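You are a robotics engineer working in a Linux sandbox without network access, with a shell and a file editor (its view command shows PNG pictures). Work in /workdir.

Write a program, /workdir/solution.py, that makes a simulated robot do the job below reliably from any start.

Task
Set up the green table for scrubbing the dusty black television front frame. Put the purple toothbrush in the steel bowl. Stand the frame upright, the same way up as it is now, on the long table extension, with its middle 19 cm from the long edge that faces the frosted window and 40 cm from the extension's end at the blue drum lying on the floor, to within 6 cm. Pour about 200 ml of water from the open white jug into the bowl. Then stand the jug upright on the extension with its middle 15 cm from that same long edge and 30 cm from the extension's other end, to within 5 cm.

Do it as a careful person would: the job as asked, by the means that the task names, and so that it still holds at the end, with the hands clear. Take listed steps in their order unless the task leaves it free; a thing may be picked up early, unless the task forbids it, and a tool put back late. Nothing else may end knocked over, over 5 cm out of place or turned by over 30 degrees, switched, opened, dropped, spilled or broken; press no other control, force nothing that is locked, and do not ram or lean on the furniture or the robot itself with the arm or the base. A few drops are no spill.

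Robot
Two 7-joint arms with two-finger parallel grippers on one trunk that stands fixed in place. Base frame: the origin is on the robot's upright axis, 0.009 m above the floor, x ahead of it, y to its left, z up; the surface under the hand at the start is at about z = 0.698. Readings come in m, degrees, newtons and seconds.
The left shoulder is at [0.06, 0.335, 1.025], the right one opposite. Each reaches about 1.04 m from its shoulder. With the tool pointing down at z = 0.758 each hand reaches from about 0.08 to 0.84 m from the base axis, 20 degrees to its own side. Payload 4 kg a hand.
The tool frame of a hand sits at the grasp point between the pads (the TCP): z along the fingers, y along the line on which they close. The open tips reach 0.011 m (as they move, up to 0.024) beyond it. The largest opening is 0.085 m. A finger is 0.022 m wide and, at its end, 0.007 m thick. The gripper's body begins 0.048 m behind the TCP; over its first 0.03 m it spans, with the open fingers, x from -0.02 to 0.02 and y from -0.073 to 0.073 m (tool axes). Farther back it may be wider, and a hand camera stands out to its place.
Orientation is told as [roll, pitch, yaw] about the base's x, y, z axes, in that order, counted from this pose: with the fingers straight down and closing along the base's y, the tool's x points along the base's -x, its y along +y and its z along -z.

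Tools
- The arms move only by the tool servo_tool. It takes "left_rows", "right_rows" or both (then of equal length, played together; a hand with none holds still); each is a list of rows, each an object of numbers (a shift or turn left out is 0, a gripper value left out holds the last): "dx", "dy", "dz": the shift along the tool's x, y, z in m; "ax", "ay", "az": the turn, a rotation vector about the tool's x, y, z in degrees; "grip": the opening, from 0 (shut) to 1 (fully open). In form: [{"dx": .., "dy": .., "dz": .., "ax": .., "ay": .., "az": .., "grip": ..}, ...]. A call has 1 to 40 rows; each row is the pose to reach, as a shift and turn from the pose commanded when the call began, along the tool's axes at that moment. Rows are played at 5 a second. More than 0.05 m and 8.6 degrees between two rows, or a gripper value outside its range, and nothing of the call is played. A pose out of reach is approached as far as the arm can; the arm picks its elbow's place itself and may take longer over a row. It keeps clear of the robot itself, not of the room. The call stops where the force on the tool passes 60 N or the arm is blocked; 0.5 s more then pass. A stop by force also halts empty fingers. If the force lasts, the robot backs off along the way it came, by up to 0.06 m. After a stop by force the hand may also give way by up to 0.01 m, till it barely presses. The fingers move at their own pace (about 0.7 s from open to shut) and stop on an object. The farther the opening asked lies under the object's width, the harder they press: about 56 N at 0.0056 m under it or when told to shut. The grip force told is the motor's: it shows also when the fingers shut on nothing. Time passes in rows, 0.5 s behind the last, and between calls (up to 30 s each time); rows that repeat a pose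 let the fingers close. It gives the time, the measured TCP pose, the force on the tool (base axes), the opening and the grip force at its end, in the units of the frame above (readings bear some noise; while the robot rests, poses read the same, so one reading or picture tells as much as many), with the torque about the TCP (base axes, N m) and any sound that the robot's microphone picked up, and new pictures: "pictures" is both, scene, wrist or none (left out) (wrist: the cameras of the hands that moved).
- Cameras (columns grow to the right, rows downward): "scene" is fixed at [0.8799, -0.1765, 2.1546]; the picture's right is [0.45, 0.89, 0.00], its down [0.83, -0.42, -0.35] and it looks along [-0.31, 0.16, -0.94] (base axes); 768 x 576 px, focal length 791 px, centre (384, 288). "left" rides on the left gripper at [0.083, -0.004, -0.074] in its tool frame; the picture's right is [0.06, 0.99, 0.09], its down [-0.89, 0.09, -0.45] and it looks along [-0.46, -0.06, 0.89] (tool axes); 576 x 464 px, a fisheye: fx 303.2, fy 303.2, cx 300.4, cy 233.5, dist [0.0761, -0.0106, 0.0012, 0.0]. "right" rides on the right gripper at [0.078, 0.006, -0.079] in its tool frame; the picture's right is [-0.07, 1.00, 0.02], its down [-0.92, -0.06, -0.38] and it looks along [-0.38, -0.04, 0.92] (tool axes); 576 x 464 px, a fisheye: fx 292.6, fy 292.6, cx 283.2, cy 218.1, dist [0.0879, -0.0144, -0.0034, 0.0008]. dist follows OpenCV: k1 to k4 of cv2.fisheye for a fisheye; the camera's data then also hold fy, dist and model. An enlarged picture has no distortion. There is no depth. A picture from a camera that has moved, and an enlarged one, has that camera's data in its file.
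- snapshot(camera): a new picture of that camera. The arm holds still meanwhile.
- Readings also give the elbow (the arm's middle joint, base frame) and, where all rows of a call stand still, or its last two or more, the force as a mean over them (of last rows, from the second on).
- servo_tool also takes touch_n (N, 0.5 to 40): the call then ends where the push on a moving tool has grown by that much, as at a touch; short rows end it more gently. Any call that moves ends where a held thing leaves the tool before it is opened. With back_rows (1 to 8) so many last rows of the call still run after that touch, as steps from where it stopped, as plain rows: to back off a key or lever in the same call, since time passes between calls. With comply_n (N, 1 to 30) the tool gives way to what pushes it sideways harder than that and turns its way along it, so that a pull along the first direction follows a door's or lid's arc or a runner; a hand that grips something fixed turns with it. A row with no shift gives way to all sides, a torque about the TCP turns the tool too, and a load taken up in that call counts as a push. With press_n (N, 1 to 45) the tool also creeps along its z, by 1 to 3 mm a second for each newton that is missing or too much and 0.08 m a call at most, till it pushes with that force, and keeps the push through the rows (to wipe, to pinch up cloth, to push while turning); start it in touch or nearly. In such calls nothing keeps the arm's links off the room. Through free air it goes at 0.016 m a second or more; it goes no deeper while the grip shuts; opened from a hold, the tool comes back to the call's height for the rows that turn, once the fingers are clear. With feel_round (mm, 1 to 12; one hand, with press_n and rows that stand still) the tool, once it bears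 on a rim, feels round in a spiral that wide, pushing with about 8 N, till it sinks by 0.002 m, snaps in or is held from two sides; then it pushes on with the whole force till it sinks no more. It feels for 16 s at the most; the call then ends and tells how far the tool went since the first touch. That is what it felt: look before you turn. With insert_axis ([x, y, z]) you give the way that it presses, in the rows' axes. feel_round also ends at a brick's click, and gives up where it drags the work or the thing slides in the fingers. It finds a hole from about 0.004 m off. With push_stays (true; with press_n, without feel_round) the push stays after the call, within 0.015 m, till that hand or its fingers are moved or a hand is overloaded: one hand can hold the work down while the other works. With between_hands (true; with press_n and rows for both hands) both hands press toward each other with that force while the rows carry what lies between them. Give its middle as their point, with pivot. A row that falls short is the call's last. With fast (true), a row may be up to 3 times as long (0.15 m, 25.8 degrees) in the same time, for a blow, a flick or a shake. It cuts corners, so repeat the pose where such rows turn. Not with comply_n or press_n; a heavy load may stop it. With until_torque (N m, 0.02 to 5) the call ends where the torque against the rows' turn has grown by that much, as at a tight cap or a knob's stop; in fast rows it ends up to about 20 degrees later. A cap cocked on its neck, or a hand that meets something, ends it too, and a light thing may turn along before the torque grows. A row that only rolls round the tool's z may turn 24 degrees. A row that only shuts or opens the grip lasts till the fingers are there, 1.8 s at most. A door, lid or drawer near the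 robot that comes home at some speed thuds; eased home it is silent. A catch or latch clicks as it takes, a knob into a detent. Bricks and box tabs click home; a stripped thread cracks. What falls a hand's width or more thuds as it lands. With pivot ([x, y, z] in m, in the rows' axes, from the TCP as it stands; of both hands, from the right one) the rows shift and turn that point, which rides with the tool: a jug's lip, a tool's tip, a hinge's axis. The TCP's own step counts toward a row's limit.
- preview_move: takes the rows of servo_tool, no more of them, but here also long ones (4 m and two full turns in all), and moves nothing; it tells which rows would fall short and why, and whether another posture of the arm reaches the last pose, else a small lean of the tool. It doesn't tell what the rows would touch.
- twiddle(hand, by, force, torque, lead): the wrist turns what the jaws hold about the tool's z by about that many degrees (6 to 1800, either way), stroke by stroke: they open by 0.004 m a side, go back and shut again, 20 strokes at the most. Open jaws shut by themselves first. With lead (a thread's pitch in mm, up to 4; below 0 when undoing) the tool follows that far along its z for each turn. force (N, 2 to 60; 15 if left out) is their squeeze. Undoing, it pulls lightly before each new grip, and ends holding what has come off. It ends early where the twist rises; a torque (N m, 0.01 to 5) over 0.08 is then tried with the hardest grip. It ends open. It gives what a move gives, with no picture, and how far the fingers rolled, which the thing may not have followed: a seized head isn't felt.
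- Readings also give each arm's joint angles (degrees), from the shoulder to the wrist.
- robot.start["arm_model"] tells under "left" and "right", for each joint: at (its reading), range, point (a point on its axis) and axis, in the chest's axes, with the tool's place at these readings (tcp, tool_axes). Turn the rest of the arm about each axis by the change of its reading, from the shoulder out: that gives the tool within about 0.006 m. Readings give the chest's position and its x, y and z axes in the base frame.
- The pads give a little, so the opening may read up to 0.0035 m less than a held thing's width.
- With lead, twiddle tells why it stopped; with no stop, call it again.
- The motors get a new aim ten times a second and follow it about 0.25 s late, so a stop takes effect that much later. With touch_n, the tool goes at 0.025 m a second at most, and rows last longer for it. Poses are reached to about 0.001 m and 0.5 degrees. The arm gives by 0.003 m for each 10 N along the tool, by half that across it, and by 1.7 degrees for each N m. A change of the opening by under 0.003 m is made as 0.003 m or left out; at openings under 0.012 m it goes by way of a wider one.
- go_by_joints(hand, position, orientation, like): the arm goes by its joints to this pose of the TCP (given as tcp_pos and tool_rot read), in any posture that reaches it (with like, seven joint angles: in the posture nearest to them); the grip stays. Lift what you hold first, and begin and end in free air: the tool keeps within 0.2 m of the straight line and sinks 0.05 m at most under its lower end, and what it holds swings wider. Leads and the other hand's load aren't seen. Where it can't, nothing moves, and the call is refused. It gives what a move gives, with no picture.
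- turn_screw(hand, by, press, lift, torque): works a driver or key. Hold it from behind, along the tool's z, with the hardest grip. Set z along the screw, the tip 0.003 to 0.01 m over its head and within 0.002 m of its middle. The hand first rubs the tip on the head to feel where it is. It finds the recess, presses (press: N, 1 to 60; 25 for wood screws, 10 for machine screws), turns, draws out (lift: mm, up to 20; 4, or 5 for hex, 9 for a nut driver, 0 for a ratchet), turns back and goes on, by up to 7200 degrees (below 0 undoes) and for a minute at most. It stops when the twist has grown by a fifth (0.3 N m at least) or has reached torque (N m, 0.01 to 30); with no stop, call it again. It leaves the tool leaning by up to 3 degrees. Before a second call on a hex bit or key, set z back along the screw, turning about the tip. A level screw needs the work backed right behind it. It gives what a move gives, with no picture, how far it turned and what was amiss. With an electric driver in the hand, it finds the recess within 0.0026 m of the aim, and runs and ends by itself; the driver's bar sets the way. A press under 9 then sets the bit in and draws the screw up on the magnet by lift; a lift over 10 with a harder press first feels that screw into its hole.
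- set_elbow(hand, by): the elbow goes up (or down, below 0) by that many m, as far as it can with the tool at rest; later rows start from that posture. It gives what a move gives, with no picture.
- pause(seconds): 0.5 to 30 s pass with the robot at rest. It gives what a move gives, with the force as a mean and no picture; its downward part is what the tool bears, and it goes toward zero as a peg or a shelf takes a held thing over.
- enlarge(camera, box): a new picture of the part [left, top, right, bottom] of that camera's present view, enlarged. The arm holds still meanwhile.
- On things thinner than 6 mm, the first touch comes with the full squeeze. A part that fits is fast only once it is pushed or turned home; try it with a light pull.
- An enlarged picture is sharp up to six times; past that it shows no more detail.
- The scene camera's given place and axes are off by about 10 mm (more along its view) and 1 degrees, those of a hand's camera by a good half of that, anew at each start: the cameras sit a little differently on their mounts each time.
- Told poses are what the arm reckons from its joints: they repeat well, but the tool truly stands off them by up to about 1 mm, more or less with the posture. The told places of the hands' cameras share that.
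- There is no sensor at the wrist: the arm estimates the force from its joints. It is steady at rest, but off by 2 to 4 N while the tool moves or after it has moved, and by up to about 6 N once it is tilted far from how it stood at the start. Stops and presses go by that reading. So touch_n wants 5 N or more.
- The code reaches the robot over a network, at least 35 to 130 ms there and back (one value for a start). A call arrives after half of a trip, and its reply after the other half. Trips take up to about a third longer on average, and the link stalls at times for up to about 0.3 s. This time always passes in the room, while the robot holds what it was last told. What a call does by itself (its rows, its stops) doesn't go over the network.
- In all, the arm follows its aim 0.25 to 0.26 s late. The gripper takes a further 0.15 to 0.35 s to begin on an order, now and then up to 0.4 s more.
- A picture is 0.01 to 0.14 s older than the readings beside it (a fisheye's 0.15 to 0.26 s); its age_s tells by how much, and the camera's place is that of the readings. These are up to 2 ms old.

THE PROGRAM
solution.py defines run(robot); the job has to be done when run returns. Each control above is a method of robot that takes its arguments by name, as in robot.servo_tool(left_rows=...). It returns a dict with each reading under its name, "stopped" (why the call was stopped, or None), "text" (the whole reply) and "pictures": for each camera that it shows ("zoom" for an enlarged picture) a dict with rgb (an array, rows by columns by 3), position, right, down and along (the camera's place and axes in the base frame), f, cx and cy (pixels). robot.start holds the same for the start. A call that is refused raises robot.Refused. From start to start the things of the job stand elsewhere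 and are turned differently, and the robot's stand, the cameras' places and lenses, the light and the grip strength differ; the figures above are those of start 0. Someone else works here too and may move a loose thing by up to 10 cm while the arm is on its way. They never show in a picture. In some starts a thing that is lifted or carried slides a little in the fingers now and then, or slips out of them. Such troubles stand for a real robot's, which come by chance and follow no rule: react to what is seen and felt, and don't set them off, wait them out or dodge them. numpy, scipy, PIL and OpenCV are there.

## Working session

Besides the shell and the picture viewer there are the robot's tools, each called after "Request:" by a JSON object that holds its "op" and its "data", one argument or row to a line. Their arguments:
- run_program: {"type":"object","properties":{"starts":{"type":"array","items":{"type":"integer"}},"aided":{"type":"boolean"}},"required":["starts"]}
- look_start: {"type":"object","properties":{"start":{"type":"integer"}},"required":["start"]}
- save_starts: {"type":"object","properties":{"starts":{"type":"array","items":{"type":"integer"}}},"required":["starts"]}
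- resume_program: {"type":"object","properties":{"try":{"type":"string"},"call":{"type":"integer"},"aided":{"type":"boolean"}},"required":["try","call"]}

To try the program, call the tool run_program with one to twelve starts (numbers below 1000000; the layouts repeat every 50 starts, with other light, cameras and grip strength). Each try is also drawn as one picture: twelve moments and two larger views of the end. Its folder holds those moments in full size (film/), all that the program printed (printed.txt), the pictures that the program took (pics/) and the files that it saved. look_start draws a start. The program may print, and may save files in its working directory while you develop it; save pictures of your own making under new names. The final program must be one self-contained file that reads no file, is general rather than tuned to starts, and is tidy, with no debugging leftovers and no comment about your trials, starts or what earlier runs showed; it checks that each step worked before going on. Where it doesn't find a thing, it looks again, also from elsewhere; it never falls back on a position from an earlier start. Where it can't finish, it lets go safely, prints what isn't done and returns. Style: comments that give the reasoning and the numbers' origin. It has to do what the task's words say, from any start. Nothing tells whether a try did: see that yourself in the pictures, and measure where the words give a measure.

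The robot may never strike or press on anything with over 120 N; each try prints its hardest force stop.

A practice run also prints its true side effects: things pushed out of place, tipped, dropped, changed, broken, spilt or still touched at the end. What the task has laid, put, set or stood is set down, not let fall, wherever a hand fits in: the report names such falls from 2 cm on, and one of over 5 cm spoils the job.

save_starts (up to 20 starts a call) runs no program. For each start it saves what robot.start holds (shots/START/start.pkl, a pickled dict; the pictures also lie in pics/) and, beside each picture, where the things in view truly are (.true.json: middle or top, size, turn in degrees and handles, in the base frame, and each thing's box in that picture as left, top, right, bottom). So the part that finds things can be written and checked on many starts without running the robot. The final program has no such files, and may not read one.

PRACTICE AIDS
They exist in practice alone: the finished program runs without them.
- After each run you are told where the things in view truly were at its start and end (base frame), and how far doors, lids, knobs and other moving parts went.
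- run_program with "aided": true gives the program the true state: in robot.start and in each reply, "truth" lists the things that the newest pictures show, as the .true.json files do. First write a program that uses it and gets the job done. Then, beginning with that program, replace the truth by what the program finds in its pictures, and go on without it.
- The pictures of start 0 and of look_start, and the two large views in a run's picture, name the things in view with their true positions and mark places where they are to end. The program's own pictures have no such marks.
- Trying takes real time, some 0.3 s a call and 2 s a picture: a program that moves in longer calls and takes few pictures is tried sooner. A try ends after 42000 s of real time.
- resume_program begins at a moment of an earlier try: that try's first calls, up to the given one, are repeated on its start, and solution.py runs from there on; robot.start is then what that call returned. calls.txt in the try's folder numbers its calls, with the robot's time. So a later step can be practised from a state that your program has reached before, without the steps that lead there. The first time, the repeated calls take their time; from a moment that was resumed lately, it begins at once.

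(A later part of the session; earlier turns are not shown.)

View /tmp/a.png

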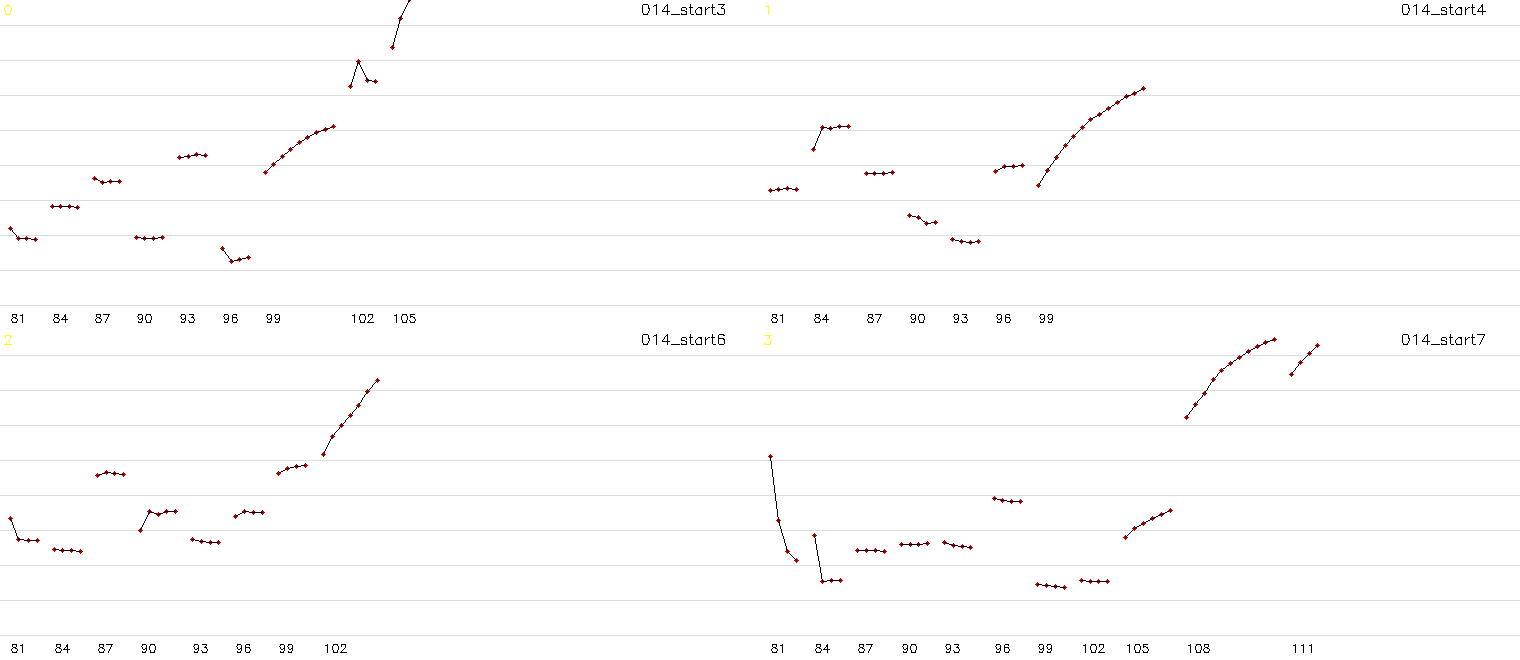

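```bash
cd /workdir && ls . src dev runs && wc -l src/*.py && cat b lg
```

```text
.:
__pycache__
b
dev
lg
pics
runs
shots
solution.py
src
start0

dev:
base.py
cal.pkl
e1.py
e2.py
e3.py
e4.py
e5.py
e6.py
fake.py
ff.py
lib.py
mont.py
show.py
summ.py
t1.py
t2.py
t3.py
t4.py
t5.py
t6.py
t7.py
t8.py
trace.py
x_weigh.py

runs:
003_start0
004_start0
005_start0
006_start0
007_start0
008_start0
009_start0
009_start1
009_start12
009_start13
009_start15
009_start18
009_start21
009_start25
009_start28
009_start4
009_start5
009_start9
010_start2
011_start2
012_start2
013_start2
014_start0
014_start1
014_start3
014_start4
014_start5
014_start6
014_start7
014_start8

src:
10_geometry.py
20_view.py
30_table.py
40_things.py
50_arm.py
60_bench.py
70_steps.py
80_pour.py
90_run.py
   90 src/10_geometry.py
  136 src/20_view.py
  135 src/30_table.py
  256 src/40_things.py
  173 src/50_arm.py
  178 src/60_bench.py
  192 src/70_steps.py
  139 src/80_pour.py
    8 src/90_run.py
 1307 total
#!/bin/sh
cd /workdir
if [ "$1" = clean ]; then cat src/*.py > solution.py; else cat src/*.py "$@" dev/trace.py > solution.py; fi
python3 -m py_compile solution.py && wc -l solution.py
#!/bin/sh
# lg RUN from to : compact log
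awk -v a=${2:-0} -v b=${3:-9999} '$1>=a && $1<=b' /workdir/runs/$1/log.txt | grep -v -e go_by -e ' pause' -e ' FF' -e ' WAY' | sed -e 's/television //; s/\[ *-\?[0-9]* *-\?[0-9]* *-\?[0-9]* *-\?[0-9]* *-\?[0-9]* *-\?[0-9]* *-\?[0-9]*\]//; s/  */ /g; s/ (n[0-9]*)//; s/the force on the tool changed.*/touch/' | cut -c1-170
```

```bash
cd /workdir && cat src/10_geometry.py src/20_view.py src/30_table.py
```

```text
import itertools

import cv2
import numpy as np
from scipy.optimize import least_squares, minimize
from scipy.sparse.csgraph import dijkstra
from scipy.spatial import ConvexHull
from scipy.spatial.transform import Rotation

# --------------------------------------------------------------------------------------
# Geometry. Lengths are metres, angles degrees; a pose is (position, rotation matrix).
# --------------------------------------------------------------------------------------

X, Y, Z = np.eye(3)
FINGERS_DOWN = np.diag([-1.0, 1.0, -1.0])  # the tool's axes when it reads [0, 0, 0]


class Trouble(Exception):
    """Something is not as the step needs it."""


def unit(v):
    return np.asarray(v, float) / np.linalg.norm(v)


def flat(v):
    """The level part of a vector."""
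    return np.asarray(v, float) * [1, 1, 0]


def turn(axis, degrees):
    return Rotation.from_rotvec(unit(axis) * np.radians(degrees)).as_matrix()


def heading(yaw):
    return turn(Z, yaw) @ X


def yaw_of(v):
    return float(np.degrees(np.arctan2(v[1], v[0])))


def wrap(degrees):
    return (degrees + 180) % 360 - 180


def tool_axes(fingers, closing):
    """The tool's rotation from the way its fingers point and the line they close on."""
    z = unit(fingers)
    x = unit(np.cross(closing, z))
    return np.column_stack([x, np.cross(z, x), z])


def shifted(pose, by):
    return pose[0] + by, pose[1]


def backed(pose, by):
    """The pose drawn back along its own fingers."""
    return shifted(pose, -by * pose[1][:, 2])


def compose(a, b):
    return a[0] + a[1] @ b[0], a[1] @ b[1]


def inverse(pose):
    return -pose[1].T @ pose[0], pose[1].T


def between(poses, step, angle):
    """Poses along straight lines through the given ones, without the first."""
    out = []
    for (p0, r0), (p1, r1) in zip(poses, poses[1:]):
        spin = Rotation.from_matrix(r1 @ r0.T).as_rotvec()
        n = max(1, np.linalg.norm(p1 - p0) / step, np.degrees(np.linalg.norm(spin)) / angle)
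        for t in np.linspace(0, 1, int(np.ceil(n)) + 1)[1:]:
            out.append((p0 + t * (p1 - p0), Rotation.from_rotvec(t * spin).as_matrix() @ r0))
    return out


def circle(radius, z, n=48):
    a = np.arange(n) * 2 * np.pi / n
    return np.column_stack([radius * np.cos(a), radius * np.sin(a), np.full(n, z)])


def box(xs, ys, zs):
    return np.array(list(itertools.product(xs, ys, zs)), float)


# --------------------------------------------------------------------------------------
# Pictures
# --------------------------------------------------------------------------------------


class View:
    """A picture together with the place of its camera."""

    def __init__(self, picture, camera, readings):
        self.camera = camera
        self.rgb = np.asarray(picture["rgb"], np.float32)
        self.focal = np.array([picture["f"], picture.get("fy", picture["f"])])
        # The told centre counts from the picture's edge, arrays from the first pixel's middle.
        self.centre = np.array([picture["cx"], picture["cy"]]) - 0.5
        self.fisheye = picture["dist"] if picture.get("model") == "fisheye" else None
        self.told = (np.array(picture["position"], float),
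                     np.column_stack([picture["right"], picture["down"], picture["along"]]))
        self.readings = readings
        self.fields = {}
        self.table_colour = None
        self.carrier = (np.zeros(3), np.eye(3)) if camera == "scene" else tool_pose(readings, camera)
        self.correct(np.zeros(6))
        self.hide_fingers()

    def correct(self, error):
        """Allow for the mount's error: a shift and a turn in the axes of what carries it."""
        carrier = self.carrier[1]
        self.position = self.told[0] + carrier @ error[:3]
        self.axes = Rotation.from_rotvec(carrier @ error[3:]).as_matrix() @ self.told[1]

    def hide_fingers(self):
        """Leave out the hand's own fingers and body (the gripper's told sizes, 3 mm wider)."""
        self.free = np.ones(self.rgb.shape[:2], np.float32)
        if self.camera == "scene":
            return
        half = self.readings[self.camera + "_gripper_width"] / 2
        for side in (-1, 1):
            tip = box((-0.014, 0.014), side * (half + np.array([-0.003, 0.01])),
                      [tip_reach(2 * half) + 0.003])
            root = box((-0.016, 0.016), side * (half + np.array([-0.003, 0.02])),
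                       [tip_reach(2 * half) - 0.04])
            body = box((-0.023, 0.023), (0, side * 0.076), (-0.08, -0.062))
            for part in (np.vstack([tip, root]), np.vstack([root, body])):
                self.hide(part @ self.carrier[1].T + self.carrier[0])

    def hide(self, corners):
        """Leave out the pixels that a convex solid covers."""
        a, b = np.triu_indices(len(corners), 1)
        points = np.vstack([corners, (corners[a] + corners[b]) / 2])
        points = points[(points - self.position) @ self.axes[:, 2] > 0.01]
        if len(points) > 2:
            cv2.fillConvexPoly(self.free, cv2.convexHull(self.pixels(points).astype(np.int32)), 0)

    def hide_balls(self, centres, radii):
        for centre, radius in zip(centres, radii):
            depth = (centre - self.position) @ self.axes[:, 2]
            if depth > radius:
                across = tool_axes(centre - self.position, self.axes[:, 1])
                self.hide(centre + circle(radius, 0, 12) @ across.T)

    def _stretch(self, angle):
        return np.polyval([*self.fisheye[::-1], 1], angle * angle)

    def pixels(self, points):
        q = (points - self.position) @ self.axes
        if self.fisheye is None:
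            scale = 1 / np.maximum(q[..., 2], 1e-3)
        else:
            off = np.hypot(q[..., 0], q[..., 1]) + 1e-12
            angle = np.minimum(np.arctan2(off, q[..., 2]), 1.5)
            scale = angle * self._stretch(angle) / off
        return q[..., :2] * scale[..., None] * self.focal + self.centre

    def on_plane(self, pixels, z):
        """Where the pixels' rays meet the level plane at height z."""
        q = (pixels - self.centre) / self.focal
        if self.fisheye is not None:
            off = np.linalg.norm(q, axis=-1) + 1e-12
            angle = off
            for _ in range(10):
                angle = off / self._stretch(angle)
            q = q * (np.tan(angle) / off)[..., None]
        rays = q @ self.axes[:, :2].T + self.axes[:, 2]
        return self.position + rays * ((z - self.position[2]) / rays[..., 2])[..., None]

    def at(self, points, image=None):
        """The picture's (or another image's) values where it shows the points."""
        return sample(self.rgb if image is None else image, self.pixels(points))

    def sees(self, points):
        return self.at(points, self.free) > 0.99


def sample(image, pixels):
    """Interpolated values at pixels of shape (n, 2) or (n, m, 2); zero outside the image."""
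    shape = pixels.shape[:-1] + image.shape[2:]
    if not pixels.size:
        return np.zeros(shape)
    grid = pixels.reshape(len(pixels), -1, 2).astype(np.float32)
    return cv2.remap(image, grid, None, cv2.INTER_LINEAR).reshape(shape)


def blur(image, sigma):
    return cv2.GaussianBlur(np.asarray(image, np.float32), (0, 0), sigma)


def level_grid(xs, ys, z, step):
    """Points of a level plane: rows run along x, columns along y."""
    x, y = np.meshgrid(np.arange(*xs, step), np.arange(*ys, step), indexing="ij")
    return np.stack([x, y, np.full_like(x, z)], -1)


def tints(rgb, table_colour):
    """Lightness, redness and blueness against the table top, as logarithms.

    Taking the table as the reference cancels each camera's brightness and colour cast.
    """
    r, g, b = np.moveaxis(np.log((rgb + 4) / (table_colour + 4)), -1, 0)
    return (r + g + b) / 3, r - g, b - g


def is_table(rgb, table_colour):
    light, red, blue = tints(rgb, table_colour)
    return (light > -0.35) & (np.abs(red) < 0.065) & (np.abs(blue) < 0.08)


def tip_reach(opening):
    """How far the fingertips stand beyond the TCP: they swing from 0.024 shut to 0.011 open."""
    return 0.024 - 0.013 * (opening / 0.085) ** 2


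def tool_pose(readings, side):
    spin = Rotation.from_euler("xyz", readings[side + "_tool_rot"], degrees=True).as_matrix()
    return np.array(readings[side + "_tcp_pos"], float), spin @ FINGERS_DOWN


# --------------------------------------------------------------------------------------
# The table: its colour, its height and the extension's edges
# --------------------------------------------------------------------------------------

WORK_X, WORK_Y = (0.1, 1.1), (-0.95, 0.85)  # all that the arms can reach ahead of the trunk


def is_glare(rgb):
    """Where the top mirrors the window, a picture runs into white and has no colour left."""
    return rgb.max(-1) > 250


def table_colours(views, z):
    """Each camera's colour for the table top, which fills most of the room under the hands."""
    grid = level_grid((0.35, 0.55), (-0.5, 0.5), z, 0.005)
    seen = {}
    for view in views:
        rgb = view.at(grid)
        seen.setdefault(view.camera, []).append(rgb[view.sees(grid) & ~is_glare(rgb)])
    return {camera: np.median(np.vstack(rgb), 0) for camera, rgb in seen.items()}


def mottle(view, grid, colour):
    """The top's stains and scratches as if seen from above, and where they can be seen."""
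    rgb = view.at(grid)
    good = (is_table(blur(rgb, 2), colour) & view.sees(grid)).astype(np.uint8)
    good = cv2.erode(cv2.dilate(good, np.ones((3, 3))), np.ones((9, 9))).astype(np.float32)
    light = tints(rgb, colour)[0] * good
    fine = blur(light, 1.2) / (blur(good, 1.2) + 1e-3) - blur(light, 5) / (blur(good, 5) + 1e-3)
    return np.clip(fine, -0.03, 0.03) * good, good


def common_spots(views, z, colours, reach):
    """Pixels at which pairs of views show the same 10 cm patch of the table top."""
    step, half = 0.002, 24
    grid = level_grid(WORK_X, WORK_Y, z, step)
    maps = [mottle(view, grid, colours[view.camera]) for view in views]
    far = half + int(reach / step)
    spots = []
    for i, j in itertools.combinations(range(len(views)), 2):
        both = cv2.blur(maps[i][1] * maps[j][1], (2 * half, 2 * half))
        pairs = []
        for r, c in itertools.product(range(far, grid.shape[0] - far, half),
                                      range(far, grid.shape[1] - far, half)):
            if both[r, c] < 0.75:
                continue
            fit = cv2.matchTemplate(maps[j][0][r - far:r + far, c - far:c + far],
                                    maps[i][0][r - half:r + half, c - half:c + half],
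                                    cv2.TM_CCOEFF_NORMED)
            _, best, _, (dc, dr) = cv2.minMaxLoc(fit)
            if best > 0.55:  # unrelated patches of this size correlate up to about 0.35
                shift = step * np.array([dr + half - far, dc + half - far, 0])
                pairs.append((grid[r, c], grid[r, c] + shift))
        if pairs:
            a, b = np.swapaxes(pairs, 0, 1)
            spots.append((views[i], views[i].pixels(a), views[j], views[j].pixels(b)))
    return spots


def calibrate(views, z, colours):
    """The table's height and the cameras' mount errors that make all views agree on the top."""
    cameras = sorted(colours)
    # The told uncertainty per axis: 10 mm and 1 degree, a good half of it on the hands.
    spread = np.concatenate([np.repeat([0.007, 0.012], 3) * (1 if c == "scene" else 0.55)
                             for c in cameras])

    def apply(x):
        errors = dict(zip(cameras, x[1:].reshape(-1, 6)))
        for view in views:
            view.correct(errors[view.camera])
        return errors

    def misfit(x, spots):
        apply(x)
        gaps = [(a.on_plane(pa, x[0]) - b.on_plane(pb, x[0]))[:, :2].ravel()
                for a, pa, b, pb in spots]
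        return np.concatenate([*gaps, 0.001 * x[1:] / spread])

    x = np.r_[z, np.zeros(len(spread))]
    for reach in (0.07, 0.012):
        spots = common_spots(views, x[0], colours, reach)
        if sum(len(spot[1]) for spot in spots) < 40:
            raise Trouble("the pictures of the table top don't match")
        x = least_squares(misfit, x, args=(spots,), loss="soft_l1", f_scale=0.001, x_scale=0.01).x
        errors = apply(x)
    return x[0], errors


class Extension:
    """The long table extension, measured from its edge at the window and from its two ends.

    The robot stands at the extension's free long edge with the frosted window at its back,
    so the edge that faces the window is the one nearest to the robot.
    """

    def __init__(self, views, z, colours):
        step = 0.004
        grid = level_grid(WORK_X, WORK_Y, z, step)
        seen, green, blue = np.zeros((3, *grid.shape[:2]))
        for view in views:
            rgb = blur(view.at(grid), 0.7)
            sees = view.sees(grid) & ~is_glare(rgb)
            seen += sees
            green += sees & is_table(rgb, colours[view.camera])
            blue += sees & (rgb[..., 2] > 1.8 * rgb[..., 0] + 20)
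        # What stands on the top hides other parts of it in each view; a majority sees past it.
        top = (green > 0.5 * seen) & (green > 1)
        top = cv2.morphologyEx(top.astype(np.uint8), cv2.MORPH_OPEN, np.ones((11, 11))) > 0

        columns = np.flatnonzero(top.sum(0) * step > 0.2)
        edge = grid[top[:, columns].argmax(0), columns]
        line = least_squares(lambda k: np.polyval(k, edge[:, 1]) - edge[:, 0],
                             [0, np.median(edge[:, 0])], loss="cauchy", f_scale=step).x
        self.along = unit([line[0], 1, 0])
        self.across = np.cross(self.along, Z)
        self.origin = np.array([line[1] - step / 2, 0, z])

        depth, run = (grid - self.origin) @ self.across, (grid - self.origin) @ self.along
        strips = [run[top & (abs(depth - d) < step)] for d in np.arange(0.04, 0.26, 0.02)]
        self.ends = np.median([(strip.min(), strip.max()) for strip in strips], 0)
        drum = [np.sum((blue > 0.5 * seen) & beyond)
                for beyond in (run < self.ends[0], run > self.ends[1])]
        self.drum_end = int(np.argmax(drum))
        # Away from the drum the extension stands out beyond the main table: its width shows.
        self.width = np.percentile(depth[top & (abs(run - self.ends[1 - self.drum_end]) < 0.15)], 99)
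        if not (1.0 < self.ends[1] - self.ends[0] < 1.6 and 0.28 < self.width < 0.46):
            raise Trouble("the table extension's edges aren't found")

    def spot(self, from_edge, from_end, drum_end):
        """The point so far from the window's edge and from the drum's end (or the other one)."""
        end = self.drum_end if drum_end else 1 - self.drum_end
        run = self.ends[end] + (-from_end if end else from_end)
        return self.origin + from_edge * self.across + run * self.along
```

```bash
cd /workdir && cat src/40_things.py
```

```text
# --------------------------------------------------------------------------------------
# The things: outline models, and their fit to the edges in the pictures
# --------------------------------------------------------------------------------------


class Shape:
    """Convex parts, and rings that show as lines, about the middle of a thing's foot."""

    def __init__(self, name, parts, rings=(), round_=False):
        self.name, self.parts, self.rings, self.round = name, parts, rings, round_
        self.hulls = [ConvexHull(part) for part in parts]
        # Planes that touch the edges and corners keep the distance true next to those.
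        bevels = np.array([unit(v) for v in box(*[(-1, 0, 1)] * 3) if v.any()])
        self.planes = [np.unique(np.vstack([hull.equations, np.c_[bevels, -(hull.points @ bevels.T).max(0)]])
                                 .round(7), axis=0) for hull in self.hulls]
        self.corners = np.vstack(parts)
        faces = np.vstack([hull.points[hull.simplices] for hull in self.hulls])
        skin = along_lines(faces.reshape(-1, 3), np.roll(faces, 1, 1).reshape(-1, 3), 0.01)[0]
        skin = np.vstack([self.corners, skin])
        self.skin = skin[np.unique((skin / 0.025).round(), axis=0, return_index=True)[1]]

    def distance(self, points):
        """How far the points lie outside."""
        return np.min([(points @ p[:, :3].T + p[:, 3]).max(-1) for p in self.planes], 0)

    def outline(self, eye, spacing):
        """Points of the lines that are seen from the eye, and the lines' directions."""
        points, tangents = [], []
        for ring in self.rings:
            p, t = along_lines(ring, np.roll(ring, 1, 0), spacing)
            points.append(p)
            tangents.append(t)
        # Steel mirrors the table, so the bowl's side has no outline to rely on.
        for k, hull in enumerate(() if self.round else self.hulls):
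            facing = hull.equations @ np.r_[eye, 1] > 0
            face, corner = np.nonzero(facing[:, None] & ~facing[hull.neighbors])
            ends = [hull.points[hull.simplices[face, (corner + i) % 3]] for i in (1, 2)]
            p, t = along_lines(*ends, spacing)
            for planes in self.planes[:k] + self.planes[k + 1:]:
                rate = (eye - p) @ planes[:, :3].T
                cut = (0.0005 - p @ planes[:, :3].T - planes[:, 3]) / (rate + 1e-12)
                seen = np.where(rate < 0, cut, 0).max(1, initial=0) > np.where(rate > 0, cut, 1).min(1)
                p, t = p[seen], t[seen]
            points.append(p)
            tangents.append(t)
        return np.vstack(points), np.vstack(tangents)


def along_lines(starts, ends, spacing):
    """Evenly spaced points on a set of line segments, and the segments' directions there."""
    lengths = np.linalg.norm(ends - starts, axis=1)
    total = np.cumsum(lengths)
    at = np.arange(spacing / 2, lengths.sum(), spacing)
    i = np.searchsorted(total, at)
    tangents = (ends - starts)[i] / lengths[i, None]
    return ends[i] - tangents * (total[i] - at)[:, None], tangents


def jug_section(z, x_max=0.085, inset=0.0):
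    """The jug's level section: 170 by 116 mm with corners of radius 26 mm."""
    corner = circle(0.026 - inset, z, 16) @ turn(Z, 11.25)
    section = corner + np.sign(corner) * [0.059, 0.032, 0]
    section[:, 0] = np.minimum(section[:, 0], x_max)
    return section


def rod(a, b, radius):
    ring = circle(radius, 0, 12) @ tool_axes(np.subtract(b, a), Y).T
    return np.vstack([ring + a, ring + b])


# The proportions are measured in calibrated pictures; each thing's size is fitted anew.
# Jug: x points to the handle, which stands in a notch of the body; the neck is in the middle.
HANDLE_X, HANDLE_WIDTH, MOUTH_Z, MOUTH_RADIUS = 0.068, 0.023, 0.254, 0.021
JUG = Shape("jug", [
    np.vstack([jug_section(0, inset=0.008), jug_section(0.012), jug_section(0.118),
               jug_section(0.125, inset=0.005)]),
    np.vstack([jug_section(0.11, 0.024), jug_section(0.194, 0.024),
               jug_section(0.206, 0.024, 0.006), circle(0.024, 0.239, 16)]),
    rod((0, 0, 0.235), (0, 0, MOUTH_Z), MOUTH_RADIUS),
    rod((HANDLE_X, 0, 0.12), (HANDLE_X, 0, 0.206), HANDLE_WIDTH / 2),
    rod((0.064, 0, 0.211), (0.02, 0, 0.224), HANDLE_WIDTH / 2),
], rings=[circle(MOUTH_RADIUS, MOUTH_Z, 24)])

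# Frame: x runs along its width, y to its face; it stands on a plate that reaches backward.
BAR_Y, BAR_Z = (0.061, 0.082), (0.296, 0.329)
FRAME = Shape("television frame", [
    box((-0.219, 0.219), BAR_Y, BAR_Z),
    box((-0.22, -0.134), (0.055, 0.078), (0.003, 0.32)),
    box((0.134, 0.22), (0.055, 0.078), (0.003, 0.32)),
    box((-0.2, 0.2), (0.045, 0.081), (0.003, 0.075)),
    np.vstack([box((-0.145, 0.145), [-0.082], (0, 0.004)), box((-0.169, 0.169), [0.06], (0, 0.004))]),
])

# Bowl: the inner wall's radius by height, from the flat bottom to the rim's inner edge.
WALL_Z = np.array([0.002, 0.006, 0.012, 0.023, 0.036, 0.06, 0.09])
WALL_R = np.array([0.043, 0.051, 0.060, 0.070, 0.078, 0.087, 0.094])
RIM_RADIUS, RIM_Z = 0.0995, 0.09
BOWL = Shape("bowl", [np.vstack([circle(0.05, 0, 24), circle(0.082, 0.036, 24),
                                 circle(RIM_RADIUS, RIM_Z, 24)])],
             rings=[circle(WALL_R[-1], RIM_Z), circle(RIM_RADIUS, RIM_Z - 0.001)], round_=True)

# Toothbrush: x points to its head.
BRUSH_LENGTH = 0.186
BRUSH = Shape("toothbrush", [box((-BRUSH_LENGTH / 2, BRUSH_LENGTH / 2), (-0.006, 0.006), (0, 0.015))])


class Thing:
    """A shape at a pose and in a size."""

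    def __init__(self, shape, pose, scale=1.0):
        self.shape, self.pose, self.scale = shape, pose, scale
        self.foot = pose[0]
        self.yaw = yaw_of(pose[1][:, 0])

    def at(self, pose):
        return Thing(self.shape, pose, self.scale)

    def point(self, own):
        """From the shape's own measures to the base frame."""
        return self.foot + self.scale * np.asarray(own) @ self.pose[1].T

    def own(self, points):
        return (points - self.foot) @ self.pose[1] / self.scale

    def distance(self, points):
        return self.scale * self.shape.distance(self.own(points))

    def apart(self, other):
        """How far any corner lies from where it is in another sighting."""
        return np.linalg.norm(self.point(self.shape.corners) -
                              self.at(other.pose).point(self.shape.corners), axis=1).max()

    def outline(self, view, spacing):
        """The outline in own measures, and its direction in the picture as a doubled angle."""
        own, tangents = self.shape.outline(self.own(view.position), spacing)
        run = view.pixels(self.point(own + 0.001 * tangents)) - view.pixels(self.point(own))
        angle = 2 * np.arctan2(run[:, 0], -run[:, 1])
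        return own, np.column_stack([np.cos(angle), np.sin(angle)])


def edge_field(view, sigma):
    """The edges' directions as doubled angles, so that light-dark and dark-light count alike.

    Dividing by the contrast nearby lets the faint edge of white on pale green count nearly
    as much as black on green. Clutter runs in all directions and so sums to nothing.
    """
    sigma = 2 ** (np.round(2 * np.log2(max(sigma, 1))) / 2)
    if sigma not in view.fields:
        light, red, blue = tints(blur(view.rgb, sigma) + 40, np.ones(3))
        layers = np.dstack([light, 2 * red, blue]).astype(np.float32)
        gy, gx = np.gradient(layers * sigma, axis=(0, 1))
        xx, yy, xy = (gx * gx).sum(2), (gy * gy).sum(2), (gx * gy).sum(2)
        strength = np.sqrt(xx + yy) + 1e-9
        nearby = cv2.dilate(strength, np.ones((int(2 * sigma) * 2 + 1,) * 2))
        weight = 1 / (strength * (blur(nearby, sigma) + 0.012))  # 0.012: a step of 3 percent
        view.fields[sigma] = np.dstack([(xx - yy) * weight, 2 * xy * weight]).astype(np.float32)
    return view.fields[sigma] * view.free[..., None]


def field_for(view, thing, width):
    """The edge field blurred to a width in metres at the thing's distance."""
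    middle = thing.point(thing.shape.corners.mean(0))
    return edge_field(view, width * view.focal[0] / np.linalg.norm(middle - view.position))


def scan(thing, views, reach, step, yaws):
    """The best upright poses within a square round the thing's foot, as (score, thing)."""
    offsets = level_grid((-reach, reach + 1e-6), (-reach, reach + 1e-6), 0, step).reshape(-1, 1, 3)
    fields = [field_for(view, thing, 0.4 * step) for view in views]
    found = []
    for yaw in [0] if thing.shape.round else yaws:
        turned = thing.at((thing.foot, turn(Z, yaw)))
        score = 0
        for view, field in zip(views, fields):
            own, directions = turned.outline(view, 0.012)
            score += np.einsum("ijk,jk->i", view.at(turned.point(own) + offsets, field), directions)
        best = np.argmax(score)
        found.append((score[best], turned.at(shifted(turned.pose, offsets[best, 0]))))
    return found


def refine(thing, views, vary, count, widths=(0.004, 0.0015, 0.0007)):
    """Fit by `count` parameters, of which vary(thing, x) makes a changed thing.

    A parameter's unit is about a metre at the outline. Gives the thing and its match: the
    mean agreement of the outline in view with the edges, 0 for chance and 1 at the most.
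    """
    for width in widths:
        lines = [(view, field_for(view, thing, width), *thing.outline(view, 0.004)) for view in views]

        def cost(x):
            moved = vary(thing, x)
            return -sum(np.vdot(view.at(moved.point(own), field), directions)
                        for view, field, own, directions in lines)

        simplex = 1.5 * width * np.vstack([np.zeros(count), np.eye(count)])
        fit = minimize(cost, simplex[0], method="Nelder-Mead",
                       options={"initial_simplex": simplex, "xatol": width / 10, "fatol": 1})
        thing = vary(thing, fit.x)
    shares = [view.sees(thing.point(own)) for view, _, own, _ in lines]
    # Less than half of one outline in view proves nothing.
    return thing, -fit.fun / max(sum(map(np.sum, shares)), len(shares[0]) / 2)


def standing(thing, x):
    """The thing slid over the table, scaled and (unless it is round) turned."""
    yaw = thing.yaw + (0 if thing.shape.round else np.degrees(x[3] / 0.1))
    scale = np.clip(thing.scale + x[2] / 0.2, 0.85, 1.15)
    return Thing(thing.shape, (thing.foot + [x[0], x[1], 0], turn(Z, yaw)), scale)


def settle(candidates, views):
    """The best of the scanned poses after a close fit."""
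    best = [thing for _, thing in sorted(candidates, key=lambda c: -c[0])[:4]]
    fits = [refine(thing, views, standing, 3 if thing.shape.round else 4) for thing in best]
    return max(fits, key=lambda fit: fit[1])


def find_anywhere(shape, views, z, scale):
    """Search all of the table that the arms reach, in tiles that share one outline."""
    tiles = level_grid((0.35, 0.9), (-0.6, 0.61), z, 0.24).reshape(-1, 3)
    found = [c for foot in tiles for c in
             scan(Thing(shape, (foot, np.eye(3)), scale), views, 0.12, 0.02, range(0, 360, 15))]
    return find_near(max(found, key=lambda c: c[0])[1], views)


def find_near(thing, views):
    """Search round the last known place, a little farther than someone may have moved it."""
    return settle(scan(thing, views, 0.12, 0.008, thing.yaw + np.arange(0, 360, 7.5)), views)


def purple(view, grid):
    """Red and blue both well over green and about alike; the rags are far redder."""
    _, red, blue = tints(view.at(grid), view.table_colour)
    return (red > 0.16) & (blue > 0.2) & (blue > 0.75 * red) & (blue < 2.2 * red) & view.sees(grid)


def find_brush(view, z):
    """The toothbrush lying on the table: a slim purple streak that is in view as a whole."""
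    grid = level_grid(WORK_X, WORK_Y, z + 0.005, 0.0015)  # through its handle's middle
    mask = cv2.morphologyEx(purple(view, grid).astype(np.uint8), cv2.MORPH_CLOSE, np.ones((3, 3)))
    hidden = cv2.dilate((~view.sees(grid)).astype(np.uint8), np.ones((5, 5))) > 0
    _, labels, stats, _ = cv2.connectedComponentsWithStats(mask)
    for label in 1 + np.argsort(-stats[1:, cv2.CC_STAT_AREA])[:8]:
        points = grid[labels == label]
        way = np.linalg.svd(points - points.mean(0), full_matrices=False)[2][0]
        run = (points - points.mean(0)) @ way
        slim = np.std(points @ np.cross(way, Z)) < 0.007
        if slim and 0.15 < np.ptp(run) < 0.22 and not hidden[labels == label].any():
            # The bristles make the head the darker end.
            shade = [view.at(points[abs(run - end) < 0.025]).mean() for end in (run.min(), run.max())]
            middle = flat(points.mean(0) + way * (run.max() + run.min()) / 2) + z * Z
            yaw = yaw_of(way if shade[1] < shade[0] else -way)
            return Thing(BRUSH, (middle, turn(Z, yaw)), np.ptp(run) / BRUSH_LENGTH)
    return None
```

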